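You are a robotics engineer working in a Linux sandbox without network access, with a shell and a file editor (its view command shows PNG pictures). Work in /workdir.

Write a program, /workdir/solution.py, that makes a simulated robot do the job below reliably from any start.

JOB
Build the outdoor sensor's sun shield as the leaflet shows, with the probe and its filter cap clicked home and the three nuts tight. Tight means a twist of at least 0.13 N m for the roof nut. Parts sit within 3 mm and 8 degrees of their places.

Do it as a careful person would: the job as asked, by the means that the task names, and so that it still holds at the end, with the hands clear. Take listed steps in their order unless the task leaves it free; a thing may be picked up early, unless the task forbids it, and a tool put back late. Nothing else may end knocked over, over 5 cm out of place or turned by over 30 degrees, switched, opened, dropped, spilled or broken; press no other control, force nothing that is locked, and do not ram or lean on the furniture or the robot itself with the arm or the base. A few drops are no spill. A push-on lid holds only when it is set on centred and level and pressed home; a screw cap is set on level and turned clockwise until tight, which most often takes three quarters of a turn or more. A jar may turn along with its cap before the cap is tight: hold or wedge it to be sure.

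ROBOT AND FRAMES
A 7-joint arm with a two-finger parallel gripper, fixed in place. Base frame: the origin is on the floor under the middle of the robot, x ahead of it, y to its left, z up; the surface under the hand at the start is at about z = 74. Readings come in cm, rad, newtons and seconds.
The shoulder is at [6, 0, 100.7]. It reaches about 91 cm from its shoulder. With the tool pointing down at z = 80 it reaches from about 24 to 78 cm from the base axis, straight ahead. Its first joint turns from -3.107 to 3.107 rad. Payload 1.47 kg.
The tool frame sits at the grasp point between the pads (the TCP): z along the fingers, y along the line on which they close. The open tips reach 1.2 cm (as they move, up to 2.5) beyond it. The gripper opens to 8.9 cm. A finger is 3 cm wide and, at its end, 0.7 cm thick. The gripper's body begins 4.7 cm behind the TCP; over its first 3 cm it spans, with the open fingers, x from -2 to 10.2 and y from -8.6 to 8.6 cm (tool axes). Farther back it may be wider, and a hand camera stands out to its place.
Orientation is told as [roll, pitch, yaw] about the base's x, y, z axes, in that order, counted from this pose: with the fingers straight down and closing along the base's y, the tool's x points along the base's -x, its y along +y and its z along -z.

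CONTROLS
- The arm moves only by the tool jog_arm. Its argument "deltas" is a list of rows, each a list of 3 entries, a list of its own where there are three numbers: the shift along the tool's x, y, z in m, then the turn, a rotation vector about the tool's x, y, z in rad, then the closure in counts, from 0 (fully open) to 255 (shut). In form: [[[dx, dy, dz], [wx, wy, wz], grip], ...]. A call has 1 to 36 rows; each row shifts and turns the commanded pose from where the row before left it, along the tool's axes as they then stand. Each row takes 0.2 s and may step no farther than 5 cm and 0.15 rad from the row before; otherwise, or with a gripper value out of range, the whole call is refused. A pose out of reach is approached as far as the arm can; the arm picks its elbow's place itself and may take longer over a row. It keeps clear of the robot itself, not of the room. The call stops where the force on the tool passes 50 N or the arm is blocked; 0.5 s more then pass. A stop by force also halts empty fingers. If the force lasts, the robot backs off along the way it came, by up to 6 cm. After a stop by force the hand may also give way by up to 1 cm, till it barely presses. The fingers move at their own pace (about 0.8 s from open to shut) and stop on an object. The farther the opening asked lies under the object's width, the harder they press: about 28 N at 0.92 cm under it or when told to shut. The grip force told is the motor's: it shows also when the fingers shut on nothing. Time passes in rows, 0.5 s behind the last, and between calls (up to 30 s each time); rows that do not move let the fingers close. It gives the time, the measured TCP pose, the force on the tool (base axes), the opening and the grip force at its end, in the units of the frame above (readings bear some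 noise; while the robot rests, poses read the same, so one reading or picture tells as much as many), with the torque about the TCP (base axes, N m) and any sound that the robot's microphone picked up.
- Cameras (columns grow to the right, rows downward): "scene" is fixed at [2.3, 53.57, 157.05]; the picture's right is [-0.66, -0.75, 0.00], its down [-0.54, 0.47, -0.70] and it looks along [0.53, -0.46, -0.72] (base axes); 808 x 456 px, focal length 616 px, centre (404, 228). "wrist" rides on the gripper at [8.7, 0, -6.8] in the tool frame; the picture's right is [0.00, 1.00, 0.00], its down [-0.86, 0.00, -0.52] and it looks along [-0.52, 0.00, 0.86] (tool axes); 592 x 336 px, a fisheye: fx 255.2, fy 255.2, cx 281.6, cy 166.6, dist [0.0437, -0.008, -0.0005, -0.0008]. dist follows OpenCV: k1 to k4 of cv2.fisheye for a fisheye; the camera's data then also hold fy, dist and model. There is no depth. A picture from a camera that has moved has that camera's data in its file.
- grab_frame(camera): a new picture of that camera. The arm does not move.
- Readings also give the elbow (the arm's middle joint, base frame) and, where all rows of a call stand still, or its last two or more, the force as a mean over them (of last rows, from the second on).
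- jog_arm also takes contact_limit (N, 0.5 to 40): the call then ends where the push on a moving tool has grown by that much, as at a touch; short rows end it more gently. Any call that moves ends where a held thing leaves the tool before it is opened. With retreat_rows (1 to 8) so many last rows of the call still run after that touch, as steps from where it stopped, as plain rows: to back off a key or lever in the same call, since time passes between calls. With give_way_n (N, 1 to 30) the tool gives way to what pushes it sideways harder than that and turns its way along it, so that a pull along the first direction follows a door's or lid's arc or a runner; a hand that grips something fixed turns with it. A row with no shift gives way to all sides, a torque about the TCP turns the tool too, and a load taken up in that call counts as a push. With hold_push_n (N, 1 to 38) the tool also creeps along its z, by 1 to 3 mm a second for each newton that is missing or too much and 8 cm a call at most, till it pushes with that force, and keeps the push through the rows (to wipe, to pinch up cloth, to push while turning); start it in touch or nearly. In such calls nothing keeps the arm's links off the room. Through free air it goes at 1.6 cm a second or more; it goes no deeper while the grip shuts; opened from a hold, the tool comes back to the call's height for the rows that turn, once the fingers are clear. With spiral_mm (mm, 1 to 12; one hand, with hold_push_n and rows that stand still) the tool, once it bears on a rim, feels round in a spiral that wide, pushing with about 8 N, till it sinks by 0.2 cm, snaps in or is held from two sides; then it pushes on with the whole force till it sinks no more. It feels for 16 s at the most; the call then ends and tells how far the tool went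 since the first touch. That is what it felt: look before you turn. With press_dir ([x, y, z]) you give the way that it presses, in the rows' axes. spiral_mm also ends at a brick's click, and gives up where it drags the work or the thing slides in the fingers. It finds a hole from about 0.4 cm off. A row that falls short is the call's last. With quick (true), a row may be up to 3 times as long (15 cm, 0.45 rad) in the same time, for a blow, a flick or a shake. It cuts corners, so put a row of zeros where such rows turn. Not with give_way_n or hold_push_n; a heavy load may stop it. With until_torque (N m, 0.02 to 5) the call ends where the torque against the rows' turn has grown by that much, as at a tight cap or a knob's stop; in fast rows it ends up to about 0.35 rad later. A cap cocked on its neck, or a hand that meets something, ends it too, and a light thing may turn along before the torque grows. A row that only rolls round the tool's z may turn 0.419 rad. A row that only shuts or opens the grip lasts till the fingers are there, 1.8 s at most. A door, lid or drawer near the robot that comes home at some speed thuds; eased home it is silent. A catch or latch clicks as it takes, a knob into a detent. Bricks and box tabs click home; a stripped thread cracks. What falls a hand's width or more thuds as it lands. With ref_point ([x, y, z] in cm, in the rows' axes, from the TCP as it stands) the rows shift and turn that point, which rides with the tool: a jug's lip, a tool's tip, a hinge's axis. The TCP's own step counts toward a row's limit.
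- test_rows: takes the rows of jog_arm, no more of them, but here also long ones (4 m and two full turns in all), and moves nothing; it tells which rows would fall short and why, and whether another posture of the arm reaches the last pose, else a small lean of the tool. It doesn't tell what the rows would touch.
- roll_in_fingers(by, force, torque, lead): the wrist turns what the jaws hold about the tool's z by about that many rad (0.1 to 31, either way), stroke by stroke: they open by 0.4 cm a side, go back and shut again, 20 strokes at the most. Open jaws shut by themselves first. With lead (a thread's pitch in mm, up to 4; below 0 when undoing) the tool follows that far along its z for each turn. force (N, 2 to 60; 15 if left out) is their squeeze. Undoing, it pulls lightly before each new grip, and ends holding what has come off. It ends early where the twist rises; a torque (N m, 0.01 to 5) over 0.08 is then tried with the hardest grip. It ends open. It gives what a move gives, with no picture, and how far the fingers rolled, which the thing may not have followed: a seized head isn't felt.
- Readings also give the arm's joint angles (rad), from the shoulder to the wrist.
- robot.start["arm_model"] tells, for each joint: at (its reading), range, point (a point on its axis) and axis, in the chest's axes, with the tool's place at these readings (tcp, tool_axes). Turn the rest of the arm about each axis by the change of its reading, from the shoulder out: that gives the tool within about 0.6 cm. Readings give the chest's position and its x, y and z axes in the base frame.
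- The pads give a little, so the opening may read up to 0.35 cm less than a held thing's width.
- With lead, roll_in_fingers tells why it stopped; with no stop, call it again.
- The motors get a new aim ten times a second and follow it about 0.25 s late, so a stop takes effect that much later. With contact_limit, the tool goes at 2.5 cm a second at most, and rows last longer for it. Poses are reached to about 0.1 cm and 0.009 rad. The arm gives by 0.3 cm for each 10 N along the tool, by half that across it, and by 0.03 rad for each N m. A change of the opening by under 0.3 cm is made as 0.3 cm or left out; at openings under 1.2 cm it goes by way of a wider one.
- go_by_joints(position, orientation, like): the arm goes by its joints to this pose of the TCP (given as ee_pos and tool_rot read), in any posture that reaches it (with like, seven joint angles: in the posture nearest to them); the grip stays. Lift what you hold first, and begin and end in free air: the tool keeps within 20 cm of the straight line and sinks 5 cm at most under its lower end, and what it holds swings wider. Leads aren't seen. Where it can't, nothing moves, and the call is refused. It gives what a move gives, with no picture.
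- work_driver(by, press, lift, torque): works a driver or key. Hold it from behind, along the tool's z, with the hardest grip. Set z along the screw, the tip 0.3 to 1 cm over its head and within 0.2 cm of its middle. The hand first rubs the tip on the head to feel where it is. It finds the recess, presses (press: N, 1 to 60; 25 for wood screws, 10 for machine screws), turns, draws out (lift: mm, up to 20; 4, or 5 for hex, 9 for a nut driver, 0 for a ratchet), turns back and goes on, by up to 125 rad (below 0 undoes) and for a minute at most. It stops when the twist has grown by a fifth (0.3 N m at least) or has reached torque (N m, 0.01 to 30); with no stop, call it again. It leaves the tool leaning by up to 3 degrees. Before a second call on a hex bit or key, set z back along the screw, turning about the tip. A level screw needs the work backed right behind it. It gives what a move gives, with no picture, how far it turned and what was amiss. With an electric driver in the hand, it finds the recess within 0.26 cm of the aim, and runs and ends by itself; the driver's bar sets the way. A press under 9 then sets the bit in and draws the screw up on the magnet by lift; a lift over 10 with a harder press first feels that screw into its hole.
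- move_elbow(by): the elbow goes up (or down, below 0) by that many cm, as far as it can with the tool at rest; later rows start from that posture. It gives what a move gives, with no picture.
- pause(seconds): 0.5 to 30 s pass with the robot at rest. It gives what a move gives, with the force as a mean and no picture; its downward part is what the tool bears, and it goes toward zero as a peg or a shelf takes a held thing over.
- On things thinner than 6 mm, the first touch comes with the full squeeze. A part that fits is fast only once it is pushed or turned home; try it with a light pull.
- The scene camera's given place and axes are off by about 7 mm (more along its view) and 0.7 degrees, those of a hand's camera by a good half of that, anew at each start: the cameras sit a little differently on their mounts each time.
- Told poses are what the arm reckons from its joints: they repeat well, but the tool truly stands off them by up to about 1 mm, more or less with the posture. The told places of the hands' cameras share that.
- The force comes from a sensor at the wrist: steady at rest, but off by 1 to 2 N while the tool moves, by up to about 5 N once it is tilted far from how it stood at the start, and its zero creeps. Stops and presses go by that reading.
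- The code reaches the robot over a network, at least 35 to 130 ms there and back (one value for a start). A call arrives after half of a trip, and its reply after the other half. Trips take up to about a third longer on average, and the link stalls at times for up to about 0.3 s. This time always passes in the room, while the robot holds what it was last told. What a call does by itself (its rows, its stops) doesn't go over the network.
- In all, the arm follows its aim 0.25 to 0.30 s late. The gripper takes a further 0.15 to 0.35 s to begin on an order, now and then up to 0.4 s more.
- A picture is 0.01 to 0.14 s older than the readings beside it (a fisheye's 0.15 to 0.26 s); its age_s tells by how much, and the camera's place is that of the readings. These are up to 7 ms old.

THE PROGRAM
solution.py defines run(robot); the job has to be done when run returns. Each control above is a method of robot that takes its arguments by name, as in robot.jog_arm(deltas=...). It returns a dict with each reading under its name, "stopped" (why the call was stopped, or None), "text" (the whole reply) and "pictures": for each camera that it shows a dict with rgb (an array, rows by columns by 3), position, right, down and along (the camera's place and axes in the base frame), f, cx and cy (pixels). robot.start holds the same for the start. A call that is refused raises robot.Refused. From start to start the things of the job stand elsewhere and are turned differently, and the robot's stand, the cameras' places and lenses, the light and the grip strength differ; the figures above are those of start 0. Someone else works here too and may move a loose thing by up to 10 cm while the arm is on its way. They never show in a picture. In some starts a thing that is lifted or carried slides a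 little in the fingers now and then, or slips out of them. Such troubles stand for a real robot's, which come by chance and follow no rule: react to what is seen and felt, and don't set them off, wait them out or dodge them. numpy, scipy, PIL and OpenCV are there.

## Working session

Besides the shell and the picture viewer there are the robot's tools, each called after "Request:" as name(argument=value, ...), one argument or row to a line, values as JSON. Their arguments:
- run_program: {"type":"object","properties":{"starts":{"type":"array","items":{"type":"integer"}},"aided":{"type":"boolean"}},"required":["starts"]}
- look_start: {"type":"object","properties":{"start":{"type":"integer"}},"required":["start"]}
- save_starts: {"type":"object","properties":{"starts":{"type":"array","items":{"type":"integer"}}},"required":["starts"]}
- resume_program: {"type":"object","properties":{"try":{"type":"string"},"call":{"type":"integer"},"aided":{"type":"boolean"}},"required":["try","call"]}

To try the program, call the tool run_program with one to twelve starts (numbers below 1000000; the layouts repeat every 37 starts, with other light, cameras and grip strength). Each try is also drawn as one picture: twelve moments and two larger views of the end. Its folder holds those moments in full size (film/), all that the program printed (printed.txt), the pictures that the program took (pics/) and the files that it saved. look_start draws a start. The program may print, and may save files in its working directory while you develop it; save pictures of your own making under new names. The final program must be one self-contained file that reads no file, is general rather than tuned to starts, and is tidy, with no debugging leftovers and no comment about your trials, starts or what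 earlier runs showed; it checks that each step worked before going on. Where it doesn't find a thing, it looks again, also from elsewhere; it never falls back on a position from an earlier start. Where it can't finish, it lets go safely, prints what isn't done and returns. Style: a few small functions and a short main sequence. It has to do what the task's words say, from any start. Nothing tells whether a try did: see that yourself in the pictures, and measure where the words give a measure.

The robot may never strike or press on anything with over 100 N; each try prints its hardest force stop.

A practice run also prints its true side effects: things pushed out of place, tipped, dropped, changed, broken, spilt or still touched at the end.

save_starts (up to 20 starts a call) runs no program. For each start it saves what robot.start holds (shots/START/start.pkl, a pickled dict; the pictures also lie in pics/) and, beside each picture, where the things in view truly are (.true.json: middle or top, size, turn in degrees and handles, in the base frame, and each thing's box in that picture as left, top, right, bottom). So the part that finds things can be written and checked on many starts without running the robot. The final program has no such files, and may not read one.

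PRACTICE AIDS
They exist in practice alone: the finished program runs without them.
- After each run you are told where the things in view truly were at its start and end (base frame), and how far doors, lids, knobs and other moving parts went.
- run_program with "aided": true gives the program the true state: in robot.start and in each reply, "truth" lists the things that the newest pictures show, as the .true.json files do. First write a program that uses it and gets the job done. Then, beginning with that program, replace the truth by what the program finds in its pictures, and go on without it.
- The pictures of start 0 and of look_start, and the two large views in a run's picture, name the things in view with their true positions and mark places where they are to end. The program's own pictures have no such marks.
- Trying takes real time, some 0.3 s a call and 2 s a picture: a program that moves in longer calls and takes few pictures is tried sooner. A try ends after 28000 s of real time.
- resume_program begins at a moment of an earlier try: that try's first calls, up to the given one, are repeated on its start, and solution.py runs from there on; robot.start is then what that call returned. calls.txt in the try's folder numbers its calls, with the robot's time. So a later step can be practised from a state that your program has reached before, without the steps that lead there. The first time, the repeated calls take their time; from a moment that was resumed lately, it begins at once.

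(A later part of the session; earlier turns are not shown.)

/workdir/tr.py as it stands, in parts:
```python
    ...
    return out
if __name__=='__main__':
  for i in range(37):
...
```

View /workdir/v/b.png

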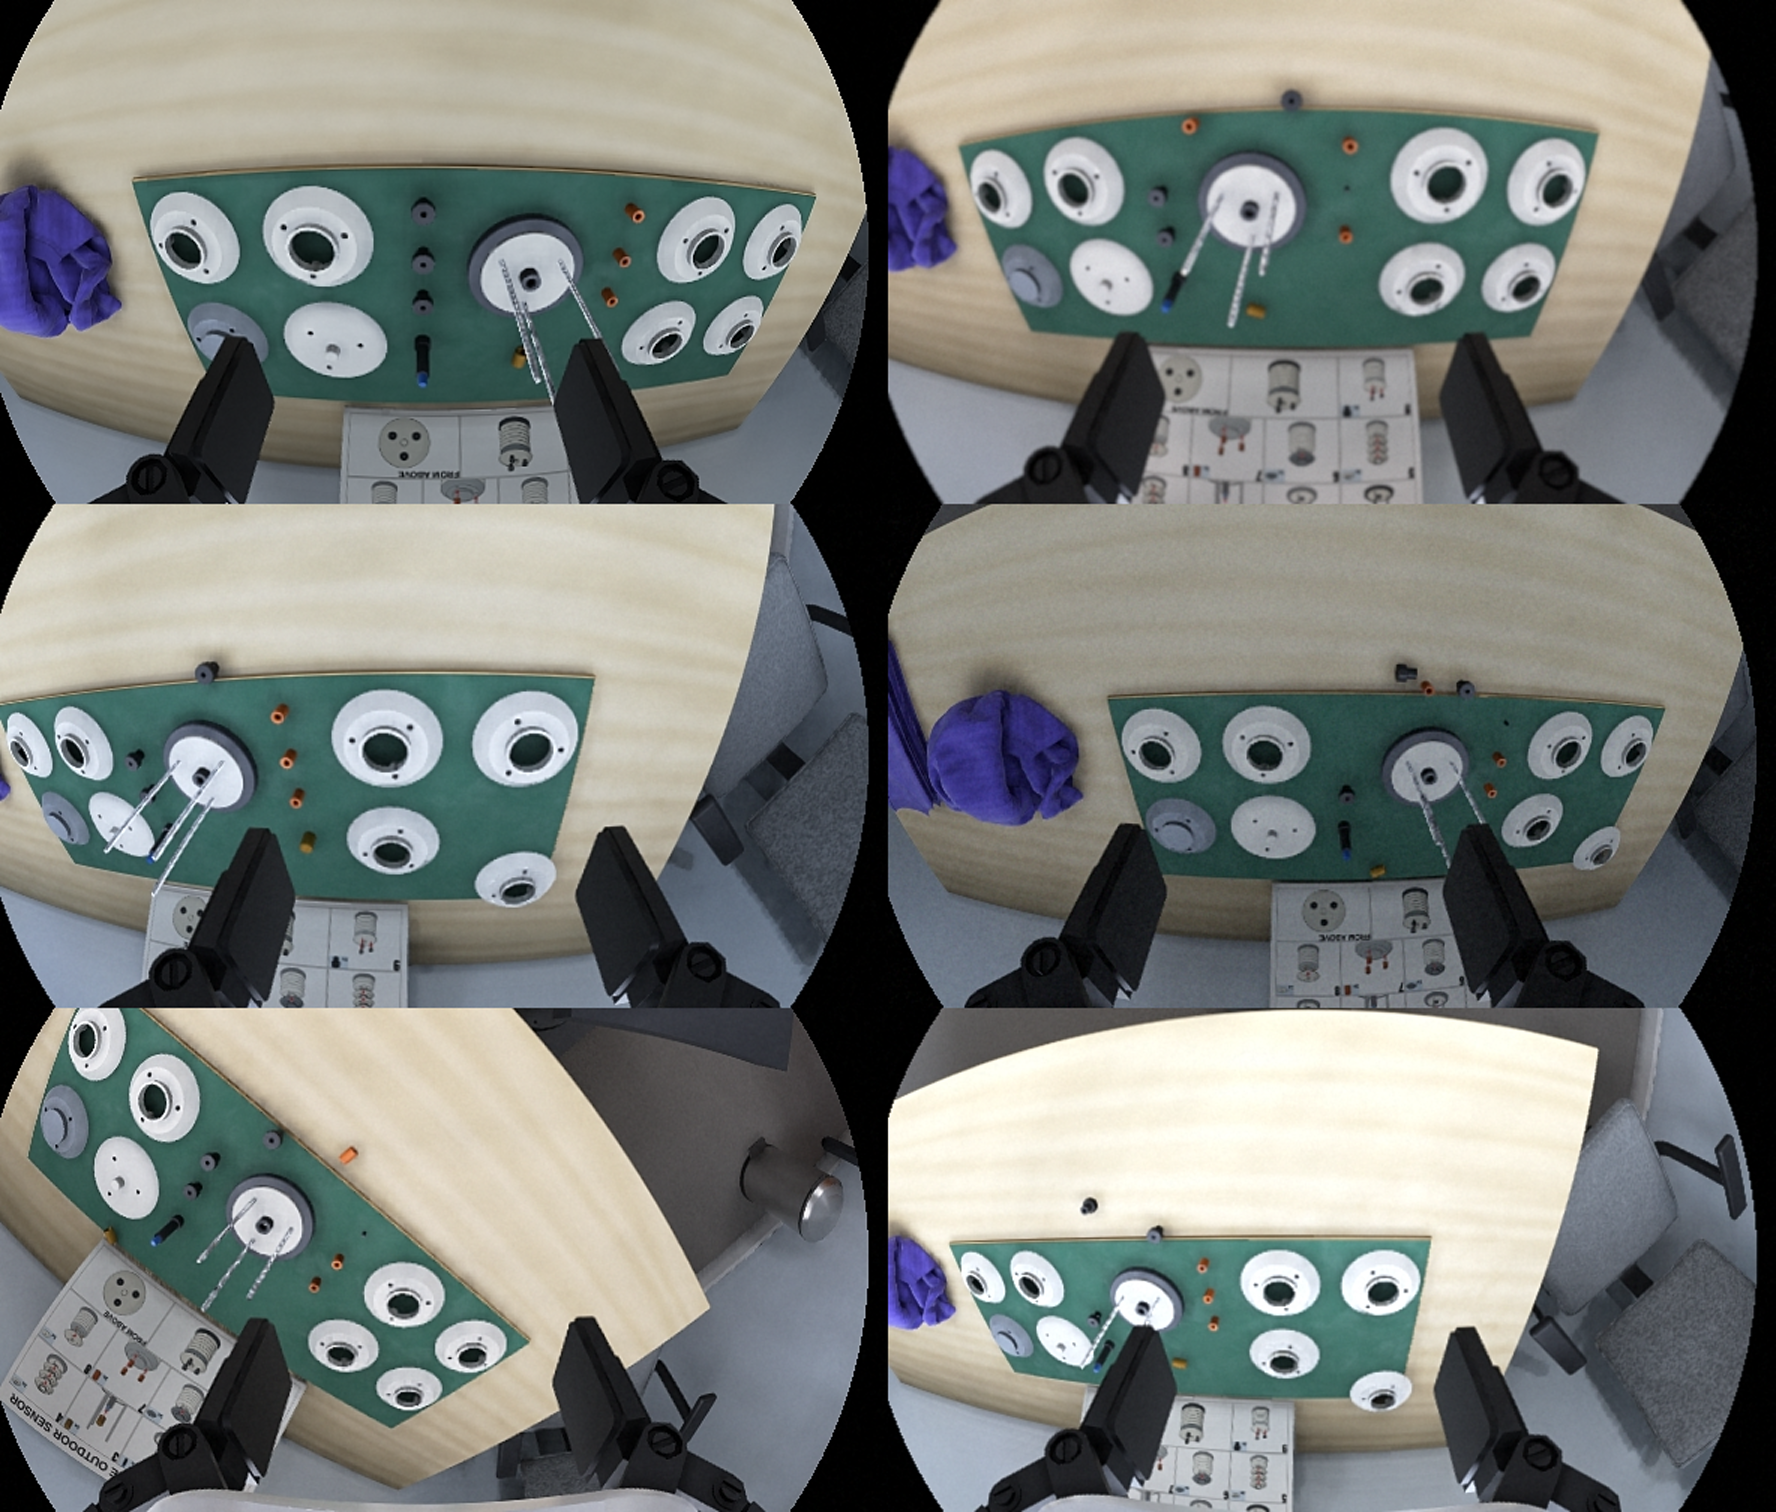

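```bash
cd /workdir; mkdir -p dev; cat > dev/base.py <<'E'
import numpy as np, cv2, pickle, os, time
from scipy.spatial.transform import Rotation as Rot
DOWN=np.diag([-1.,1,-1])
def rpy2R(r): return Rot.from_euler('xyz',r).as_matrix()@DOWN
def R2rpy(R): return Rot.from_matrix(R@DOWN).as_euler('xyz')
def ori(yaw=0,pitch=0,roll=0): return rpy2R(np.radians([roll,pitch,yaw]))
class Arm:
    def __init__(s,robot):
        s.r=robot; s.grip=0 if robot.start['width']>8.5 else 255; s.take(robot.start); s.n=0
    def take(s,o):
        s.o=o; s.p=np.array(o['ee_pos']); s.R=rpy2R(o['tool_rot']); return o
    def rows(s,p,R,step=4.5,turn=0.14,p0=None,R0=None,n=None):
        p0=s.p if p0 is None else p0; R0=s.R if R0 is None else R0
        w=Rot.from_matrix(R0.T@R).as_rotvec(); d=np.array(p)-p0
        n=n or max(1,int(np.ceil(max(np.linalg.norm(d)/step,np.linalg.norm(w)/turn))))
        out=[]
        for i in range(n):
            Ri=R0@Rot.from_rotvec(w*i/n).as_matrix()
            out.append([(Ri.T@d/n/100).tolist(),(w/n).tolist(),int(s.grip)])
        return out
    def jog(s,rows,**k):
        for i in range(0,len(rows),36):
            o=s.take(s.r.jog_arm(deltas=rows[i:i+36],**k))
            if o['stopped']: print('STOP',o['stopped']); break
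        return o
    def move(s,p,R=None,step=4.5,**k):
        R=s.R if R is None else R
        return s.jog(s.rows(p,R,step),**k)
    def setgrip(s,g,n=1):
        s.grip=g; return s.jog([[[0,0,0],[0,0,0],int(g)]]*n)
    def snap(s,name,cam='wrist'):
        o=s.r.grab_frame(camera=cam); pic=o['pictures'][cam]
        d=dict(pic); d['p']=s.p; d['R']=s.R; d['width']=s.o['width']; d['truth']=o.get('truth')
        pickle.dump(d,open(name+'.pkl','wb')); return d
    def show(s,tag=''):
        o=s.o; print(tag,'t',o['time'],o['ee_pos'],o['tool_rot'],'F',o['ft_force'],'M',o['moment'],'w',o['width'],o['grip_force'],'J',o['joint angles'])
E
cat > solution.py <<'E'
import sys,os
def run(robot):
    print(os.getcwd(), os.listdir('.'), __file__)
    try:
        print(os.listdir('/workdir/dev'))
    except Exception as e: print(e)
    o=robot.jog_arm(deltas=[[[0,0,0.01],[0,0,0],0]])
    print(o['text']); print(o.keys(), o['pictures'].keys())
    o=robot.grab_frame(camera='wrist'); print(o['text']); print(o.keys())
    o=robot.test_rows(deltas=[[[-0.5,0,0.25],[0,0,0],0]]); print(o['text']); print(o.keys())
    print(robot.start.get('truth'))
    print(dir(robot))
E
```

```text
(no output)
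```

Request:
run_program(
  starts=[0],
  aided=true,
)

```text
start 0: the program ran to its end; ended at 1 s after 3 calls; force stops 0; side effects: none; picture: runs/004_start0/film.png
truly, at the start (base frame, cm): shield foot middle [57.0, 0.0, 82.9], turned -90.0 degrees; louvre ring middle [54.0, 20.0, 76.2], turned -76.0 degrees; louvre ring middle [54.0, 33.7, 76.2], turned -122.0 degrees; louvre ring middle [67.5, 20.0, 76.2], turned -49.0 degrees; louvre ring middle [54.0, -20.0, 76.2], turned -99.0 degrees; louvre ring middle [54.0, -33.7, 76.2], turned -63.0 degrees; louvre ring middle [67.5, 33.7, 76.2], turned -138.0 degrees; shut louvre middle [76.1, -35.3, 76.2], turned 9.0 degrees; roof sleeve middle [50.5, 10.0, 75.9], turned -90.0 degrees; roof sleeve middle [47.7, 5.6, 75.9], turned 23.0 degrees; roof sleeve middle [45.3, 10.0, 74.6], turned 89.0 degrees; shield roof middle [67.5, -20.0, 76.2], turned -107.0 degrees; sensor probe middle [67.0, -10.0, 78.3], turned -90.0 degrees; filter cap middle [71.2, -4.3, 75.8], turned -62.0 degrees; roof nut middle [50.5, -10.0, 76.1], turned -90.0 degrees; roof nut middle [55.5, -10.0, 76.1], turned -90.0 degrees
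truly, at the end (base frame, cm): shield foot middle [57.0, 0.0, 82.9], turned -90.0 degrees; louvre ring middle [54.0, 20.0, 76.2], turned -76.0 degrees; louvre ring middle [54.0, 33.7, 76.2], turned -122.0 degrees; louvre ring middle [67.5, 20.0, 76.2], turned -49.0 degrees; louvre ring middle [54.0, -20.0, 76.2], turned -99.0 degrees; louvre ring middle [54.0, -33.7, 76.2], turned -63.0 degrees; louvre ring middle [67.5, 33.7, 76.2], turned -138.0 degrees; shut louvre middle [76.1, -35.3, 76.2], turned 9.0 degrees; roof sleeve middle [50.5, 10.0, 75.9], turned -90.0 degrees; roof sleeve middle [47.7, 5.6, 75.9], turned 23.0 degrees; roof sleeve middle [45.3, 10.0, 74.6], turned 89.0 degrees; shield roof middle [67.5, -20.0, 76.2], turned -107.0 degrees; sensor probe middle [67.0, -10.0, 78.3], turned -90.0 degrees; filter cap middle [71.2, -4.3, 75.8], turned -62.0 degrees; roof nut middle [50.5, -10.0, 76.1], turned -90.0 degrees; roof nut middle [55.5, -10.0, 76.1], turned -90.0 degrees
, 'foot_top_z': [75.0, 90.8]}, {'name': 'louvre ring', 'centre': [54.0, 20.0, 76.2], 'size': [10.8, 10.8, 2.4], 'yaw': -76.0, 'tilt': 0, 'foot_top_z': [75.0, 77.4]}, {'name': 'louvre ring', 'centre': [54.0, 33.7, 76.2], 'size': [10.8, 10.8, 2.4], 'yaw': -122.0, 'tilt': 0, 'foot_top_z': [75.0, 77.4]}, {'name': 'louvre ring', 'centre': [67.5, 20.0, 76.2], 'size': [10.8, 10.8, 2.4], 'yaw': -49.0, 'tilt': 0, 'foot_top_z': [75.0, 77.4]}, {'name': 'louvre ring', 'centre': [54.0, -20.0, 76.2], 'size': [10.8, 10.8, 2.4], 'yaw': -99.0, 'tilt': 0, 'foot_top_z': [75.0, 77.4]}, {'name': 'louvre ring', 'centre': [54.0, -33.7, 76.2], 'size': [10.8, 10.8, 2.4], 'yaw': -63.0, 'tilt': 0, 'foot_top_z': [75.0, 77.4]}, {'name': 'louvre ring', 'centre': [67.5, 33.7, 76.2], 'size': [10.8, 10.8, 2.4], 'yaw':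 -138.0, 'tilt': 0, 'foot_top_z': [75.0, 77.4]}, {'name': 'shut louvre', 'centre': [76.1, -35.3, 76.2], 'size': [10.8, 10.8, 2.4], 'yaw': 9.0, 'tilt': 0, 'foot_top_z': [75.0, 77.4]}, {'name': 'roof sleeve', 'centre': [50.5, 10.0, 75.9], 'size': [1.2, 1.2, 1.8], 'yaw': -90.0, 'tilt': 0, 'foot_top_z': [75.0, 76.8]}, {'name': 'roof sleeve', 'centre': [47.7, 5.6, 75.9], 'size': [1.2, 1.2, 1.8], 'yaw': 23.0, 'tilt': 0, 'foot_top_z': [75.0, 76.8]}, {'name': 'roof sleeve', 'centre': [45.3, 10.0, 74.6], 'size': [1.2, 1.2, 1.8], 'yaw': 89.0, 'tilt': 90, 'foot_top_z': [73.8, 75.4]}, {'name': 'shield roof', 'centre': [67.5, -20.0, 76.2], 'size': [12.0, 12.0, 2.4], 'yaw': -107.0, 'tilt': 0, 'foot_top_z': [75.0, 77.4]}, {'name': 'sensor probe', 'centre': [67.0, -10.0, 78.3], 'size': [1.4, 1.4, 6.2], 'yaw': -90.0, 'tilt': 0, 'foot_top_z': [75.2, 81.4]}, {'name': 'filter cap', 'centre': [71.2, -4.3, 75.8], 'size': [1.6, 1.6, 2.2], 'yaw': -62.0, 'tilt': 90, 'foot_top_z': [75.0, 76.6]}, {'name': 'roof nut', 'centre': [50.5, -10.0, 76.1], 'size': [2.1, 2.0, 2.2], 'yaw': -90.0, 'tilt': 0, 'foot_top_z': [75.0, 77.2]}, {'name': 'roof nut', 'centre': [55.5, -10.0, 76.1], 'size': [2.1, 2.0, 2.2], 'yaw': -90.0, 'tilt': 0, 'foot_top_z': [75.0, 77.2]}]
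['Refused', '__class__', '__delattr__', '__dict__', '__dir__', '__doc__', '__eq__', '__firstlineno__', '__format__', '__ge__', '__getattr__', '__getattribute__', '__getstate__', '__gt__', '__hash__', '__init__', '__init_subclass__', '__le__', '__lt__', '__module__', '__ne__', '__new__', '__reduce__', '__reduce_ex__', '__repr__', '__setattr__', '__sizeof__', '__static_attributes__', '__str__', '__subclasshook__', '__weakref__', '_answer', '_n', 'start']
```

```bash
cd /workdir; ls -R runs/004_start0; cut -c1-600 runs/004_start0/printed.txt | head -70; cat runs/004_start0/calls.txt
```

```text
runs/004_start0:
calls.txt
film
film.png
pics
printed.txt
solution.py

runs/004_start0/film:
00_0s.png
01_0s.png
02_0s.png
03_0s.png
04_0s.png
05_0s.png
06_1s.png
07_1s.png
08_1s.png
09_1s.png
10_1s.png
11_1s.png

runs/004_start0/pics:
000_scene.json
000_scene.png
000_wrist.json
000_wrist.png
002_wrist.json
002_wrist.png
/workdir/runs/004_start0 ['.link', 'solution.py', 'printed.txt', 'pics'] solution.py
['base.py']
time: 0.8
ee_pos: [47.89, -11.35, 109.16]
tool_rot: [0.0, 0.002, 0.001]
ft_force: [0.1, -0.1, 0.2]
moment: [0.02, 0.02, 0.0]
width: 8.89
grip_force: 0.0
joint angles: [-0.965, -0.187, 0.628, 1.843, 0.11, 1.452, 2.78]
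elbow: [7.79, 2.8, 130.29]
joints allow a turn about the tool's z of: [1.047, -5.934]
chest position: [-0.0, 0.01, 100.7]
chest axes: [[1.0, 0.0, 0.0], [0.0, 1.0, 0.0], [0.0, 0.0, 1.0]]
dict_keys(['stopped', 'text', 'time', 'ee_pos', 'tool_rot', 'ft_force', 'moment', 'width', 'grip_force', 'joint angles', 'elbow', "joints allow a turn about the tool's z of", 'chest position', 'chest axes', 'truth', 'pictures']) dict_keys([])
taken
dict_keys(['stopped', 'text', 'taken', 'truth', 'pictures'])
would fall short: row 1 (row 1: the arm is stretched; short by 26.1 cm and 0.0 rad; no clear posture reaches the last pose from here)
dict_keys(['stopped', 'text', 'would fall short', 'truth', 'pictures'])
[{'name': 'shield foot', 'centre': [57.0, 0.0, 82.9], 'size': [11.6, 11.6, 15.8], 'yaw': -90.0, 'tilt': 0, 'foot_top_z': [75.0, 90.8]}, {'name': 'louvre ring', 'centre': [54.0, 20.0, 76.2], 'size': [10.8, 10.8, 2.4], 'yaw': -76.0, 'tilt': 0, 'foot_top_z': [75.0, 77.4]}, {'name': 'louvre ring', 'centre': [54.0, 33.7, 76.2], 'size': [10.8, 10.8, 2.4], 'yaw': -122.0, 'tilt': 0, 'foot_top_z': [75.0, 77.4]}, {'name': 'louvre ring', 'centre': [67.5, 20.0, 76.2], 'size': [10.8, 10.8, 2.4], 'yaw': -49.0, 'tilt': 0, 'foot_top_z': [75.0, 77.4]}, {'name': 'louvre ring', 'centre': [54.0, -20.0, 76.2], 'si
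['Refused', '__class__', '__delattr__', '__dict__', '__dir__', '__doc__', '__eq__', '__firstlineno__', '__format__', '__ge__', '__getattr__', '__getattribute__', '__getstate__', '__gt__', '__hash__', '__init__', '__init_subclass__', '__le__', '__lt__', '__module__', '__ne__', '__new__', '__reduce__', '__reduce_ex__', '__repr__', '__setattr__', '__sizeof__', '__static_attributes__', '__str__', '__subclasshook__', '__weakref__', '_answer', '_n', 'start']
1 0.8 s jog_arm
2 0.9 s grab_frame
3 1.0 s test_rows
```

```bash
cd /workdir; cat > solution.py <<'E'
import sys; sys.path.insert(0,'/workdir/dev')
from base import *
def run(robot):
    a=Arm(robot)
    def go(name,p,R,scene=False):
        a.move(p,R); a.jog([[[0,0,0],[0,0,0],0]]*2); a.show(name); a.snap(name)
        if scene: a.snap(name+'_s','scene')
    go('foot_a',[50,-4.1,99],ori())
    go('leaf',[72,-4,104],ori(0,-25))
    go('leaf2',[74,-4,97],ori(0,-25))
    go('foot_b',[59,-4.1,96],ori())
    go('up',[55,16,96],ori())
    go('ring_a',[55,15.9,84],ori())
    go('ring_b',[52.6,15.9,79.5],ori())
    go('sleeve',[49.1,5.9,80],ori())
    go('up',[45,0,96],ori())
    go('foot_c',[42,-4.1,84],ori(0,-35),True)
    go('up',[45,-14,96],ori())
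    go('nut',[49.2,-14.1,80],ori())
    go('up',[50,-14,96],ori())
    go('probe',[65.7,-16,85],ori())
    go('roof',[66.2,-24.1,81],ori())
    go('shut',[66.2,-37.8,81],ori())
    go('up',[68,-10,98],ori())
    go('up',[68,-2.8,98],ori(-90))
    go('cap',[68,-2.8,81],ori(-90),True)
E
```

```text
(no output)
```

Request:
run_program(
  starts=[1],
)

```text
start 1: the program ran to its end; ended at 57 s after 59 calls; force stops 0; side effects: none; picture: runs/005_start1/film.png
truly, at the start (base frame, cm): shield foot middle [55.7, -4.1, 82.9], turned -90.0 degrees; louvre ring middle [52.6, 15.9, 76.2], turned -76.0 degrees; louvre ring middle [52.6, 29.6, 76.2], turned -122.0 degrees; louvre ring middle [66.1, 15.9, 76.2], turned -49.0 degrees; louvre ring middle [52.7, -24.1, 76.2], turned -99.0 degrees; louvre ring middle [52.7, -37.8, 76.2], turned -63.0 degrees; louvre ring middle [66.1, 29.6, 76.2], turned -138.0 degrees; shut louvre middle [66.2, -37.8, 76.2], turned -70.0 degrees; roof sleeve middle [49.1, 5.9, 75.9], turned -90.0 degrees; roof sleeve middle [54.1, 5.9, 75.9], turned -90.0 degrees; roof sleeve middle [59.1, 5.9, 75.9], turned -90.0 degrees; shield roof middle [66.2, -24.1, 76.2], turned -107.0 degrees; sensor probe middle [65.7, -14.1, 78.3], turned -90.0 degrees; filter cap middle [68.0, -2.8, 75.8], turned -5.0 degrees; roof nut middle [49.2, -14.1, 76.1], turned -90.0 degrees; roof nut middle [54.2, -14.1, 76.1], turned -90.0 degrees
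truly, at the end (base frame, cm): shield foot middle [55.7, -4.1, 82.9], turned -90.0 degrees; louvre ring middle [52.6, 15.9, 76.2], turned -76.0 degrees; louvre ring middle [52.6, 29.6, 76.2], turned -122.0 degrees; louvre ring middle [66.1, 15.9, 76.2], turned -49.0 degrees; louvre ring middle [52.7, -24.1, 76.2], turned -99.0 degrees; louvre ring middle [52.7, -37.8, 76.2], turned -63.0 degrees; louvre ring middle [66.1, 29.6, 76.2], turned -138.0 degrees; shut louvre middle [66.2, -37.8, 76.2], turned -70.0 degrees; roof sleeve middle [49.1, 5.9, 75.9], turned -90.0 degrees; roof sleeve middle [54.1, 5.9, 75.9], turned -90.0 degrees; roof sleeve middle [59.1, 5.9, 75.9], turned -90.0 degrees; shield roof middle [66.2, -24.1, 76.2], turned -107.0 degrees; sensor probe middle [65.7, -14.1, 78.3], turned -90.0 degrees; filter cap middle [68.0, -2.8, 75.8], turned -5.0 degrees; roof nut middle [49.2, -14.1, 76.1], turned -90.0 degrees; roof nut middle [54.2, -14.1, 76.1], turned -90.0 degrees
0, -0.002] F [-0.2, 0.1, -0.2] M [0.0, -0.03, -0.01] w 8.89 0.0 J [-0.072, 0.209, -0.007, 1.799, 0.002, 1.133, 3.065]
up t 13.5 [54.99, 16.07, 95.95] [0.0, 0.002, 0.0] F [-0.2, 0.0, -0.1] M [0.02, -0.04, 0.01] w 8.89 0.2 J [1.475, 0.541, -1.388, 1.84, 0.564, 1.248, 3.061]
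ring_a t 16.0 [55.07, 15.82, 84.0] [0.0, 0.002, -0.002] F [-0.2, -0.1, -0.2] M [0.02, -0.03, 0.0] w 8.89 0.1 J [1.361, 0.714, -1.204, 1.977, 0.794, 1.031, 2.922]
ring_b t 18.3 [52.62, 15.9, 79.46] [0.0, -0.005, 0.0] F [-0.2, -0.1, 0.0] M [0.02, -0.03, 0.01] w 8.89 0.0 J [1.389, 0.73, -1.143, 2.093, 0.873, 0.909, 2.88]
sleeve t 20.8 [49.12, 5.91, 80.01] [0.002, 0.004, 0.002] F [0.0, 0.1, -0.1] M [0.0, 0.0, 0.0] w 8.89 0.0 J [1.405, 0.614, -1.286, 2.309, 0.841, 0.841, 2.676]
up t 23.5 [44.93, 0.02, 96.04] [0.0, -0.003, 0.0] F [-0.1, 0.0, -0.2] M [0.0, -0.01, 0.0] w 8.89 0.1 J [1.878, 0.637, -2.061, 2.299, 0.59, 1.237, 2.648]
foot_c t 26.4 [42.06, -4.1, 83.98] [-0.005, -0.609, 0.003] F [0.3, -0.8, -0.1] M [0.11, 0.04, 0.07] w 8.89 0.1 J [2.183, 0.464, -2.049, 2.838, 1.918, 0.3, 1.515]
up t 31.1 [44.98, -14.06, 95.95] [0.007, -0.004, 0.002] F [-0.4, 0.0, 0.0] M [0.0, -0.06, -0.01] w 8.89 0.2 J [1.599, 0.401, -2.059, 2.234, 0.398, 1.136, 2.468]
nut t 33.7 [49.18, -14.12, 80.03] [-0.004, -0.002, -0.005] F [-0.2, 0.1, 0.0] M [-0.01, -0.02, 0.0] w 8.89 0.1 J [0.703, 0.431, -1.021, 2.271, 0.569, 0.716, 2.423]
up t 36.4 [50.05, -14.0, 95.98] [-0.003, 0.004, 0.005] F [-0.1, 0.1, -0.1] M [0.0, -0.01, 0.0] w 8.89 0.1 J [1.29, 0.216, -1.669, 2.073, 0.236, 1.103, 2.646]
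probe t 39.3 [65.69, -16.03, 84.96] [0.0, 0.0, -0.003] F [-0.1, 0.1, -0.1] M [0.0, -0.02, 0.0] w 8.89 0.1 J [0.374, 0.829, -0.895, 1.491, 0.681, 1.152, 2.501]
roof t 43.4 [66.27, -24.07, 81.1] [0.0, 0.0, -0.003] F [-0.3, 0.1, -0.1] M [-0.01, -0.03, 0.0] w 8.89 0.2 J [0.15, 0.967, -0.824, 1.328, 0.723, 1.152, 2.4]
shut t 47.8 [66.23, -37.85, 80.95] [0.0, -0.002, 0.002] F [-0.2, 0.1, -0.2] M [-0.02, -0.03, -0.01] w 8.89 0.0 J [-0.286, 1.213, -0.745, 0.757, 0.71, 1.349, 2.356]
up t 51.4 [67.97, -9.98, 98.03] [0.002, 0.001, 0.004] F [-0.2, 0.0, -0.1] M [0.01, -0.02, -0.01] w 8.89 0.1 J [0.405, 0.752, -0.946, 1.199, 0.592, 1.466, 2.679]
up t 54.6 [67.94, -7.28, 98.05] [0.0, -0.002, -0.59] F [-0.1, 0.0, 0.0] M [0.0, -0.02, 0.0] w 8.89 0.1 J [0.543, 1.386, -1.97, 1.169, 1.55, 2.007, 3.063]
cap t 56.6 [67.93, -7.28, 98.04] [0.0, -0.002, -0.59] F [-0.2, 0.1, 0.0] M [-0.01, -0.04, 0.0] w 8.89 0.1 J [0.543, 1.386, -1.97, 1.169, 1.55, 2.007, 3.063]
```

```bash
cd /workdir; cat > dev/mont.py <<'E'
import sys,pickle,cv2,numpy as np
def load(f):
    if f.endswith('.pkl'): return pickle.load(open(f,'rb'))['rgb'][:,:,::-1].copy()
    return cv2.imread(f)
def mont(ims,cols,scale=1,out='/workdir/v/m.png',names=None):
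    ims=[cv2.resize(i,None,fx=scale,fy=scale,interpolation=cv2.INTER_CUBIC) for i in ims]
    h=max(i.shape[0] for i in ims); w=max(i.shape[1] for i in ims)
    rows=-(-len(ims)//cols); M=np.zeros((rows*h,cols*w,3),np.uint8)
    for k,i in enumerate(ims):
        y,x=k//cols*h,k%cols*w; M[y:y+i.shape[0],x:x+i.shape[1]]=i
        if names: cv2.putText(M,str(names[k]),(x+4,y+14),0,0.5,(0,255,255),1)
    cv2.imwrite(out,M)
if __name__=='__main__':
    cols=int(sys.argv[1]); sc=float(sys.argv[2]); fs=sys.argv[3:]
    mont([load(f) for f in fs],cols,sc,names=[f.split('/')[-1] for f in fs])
E
cd runs/005_start1; python3 /workdir/dev/mont.py 1 2.6 leaf.pkl leaf2.pkl; cp /workdir/v/m.png /workdir/v/a.png;  python3 /workdir/dev/mont.py 2 1.6 foot_a.pkl foot_b.pkl foot_c.pkl ring_a.pkl ring_b.pkl sleeve.pkl; cp /workdir/v/m.png /workdir/v/b.png; python3 /workdir/dev/mont.py 2 1.6 nut.pkl probe.pkl roof.pkl shut.pkl
```

```text
(no output)
```

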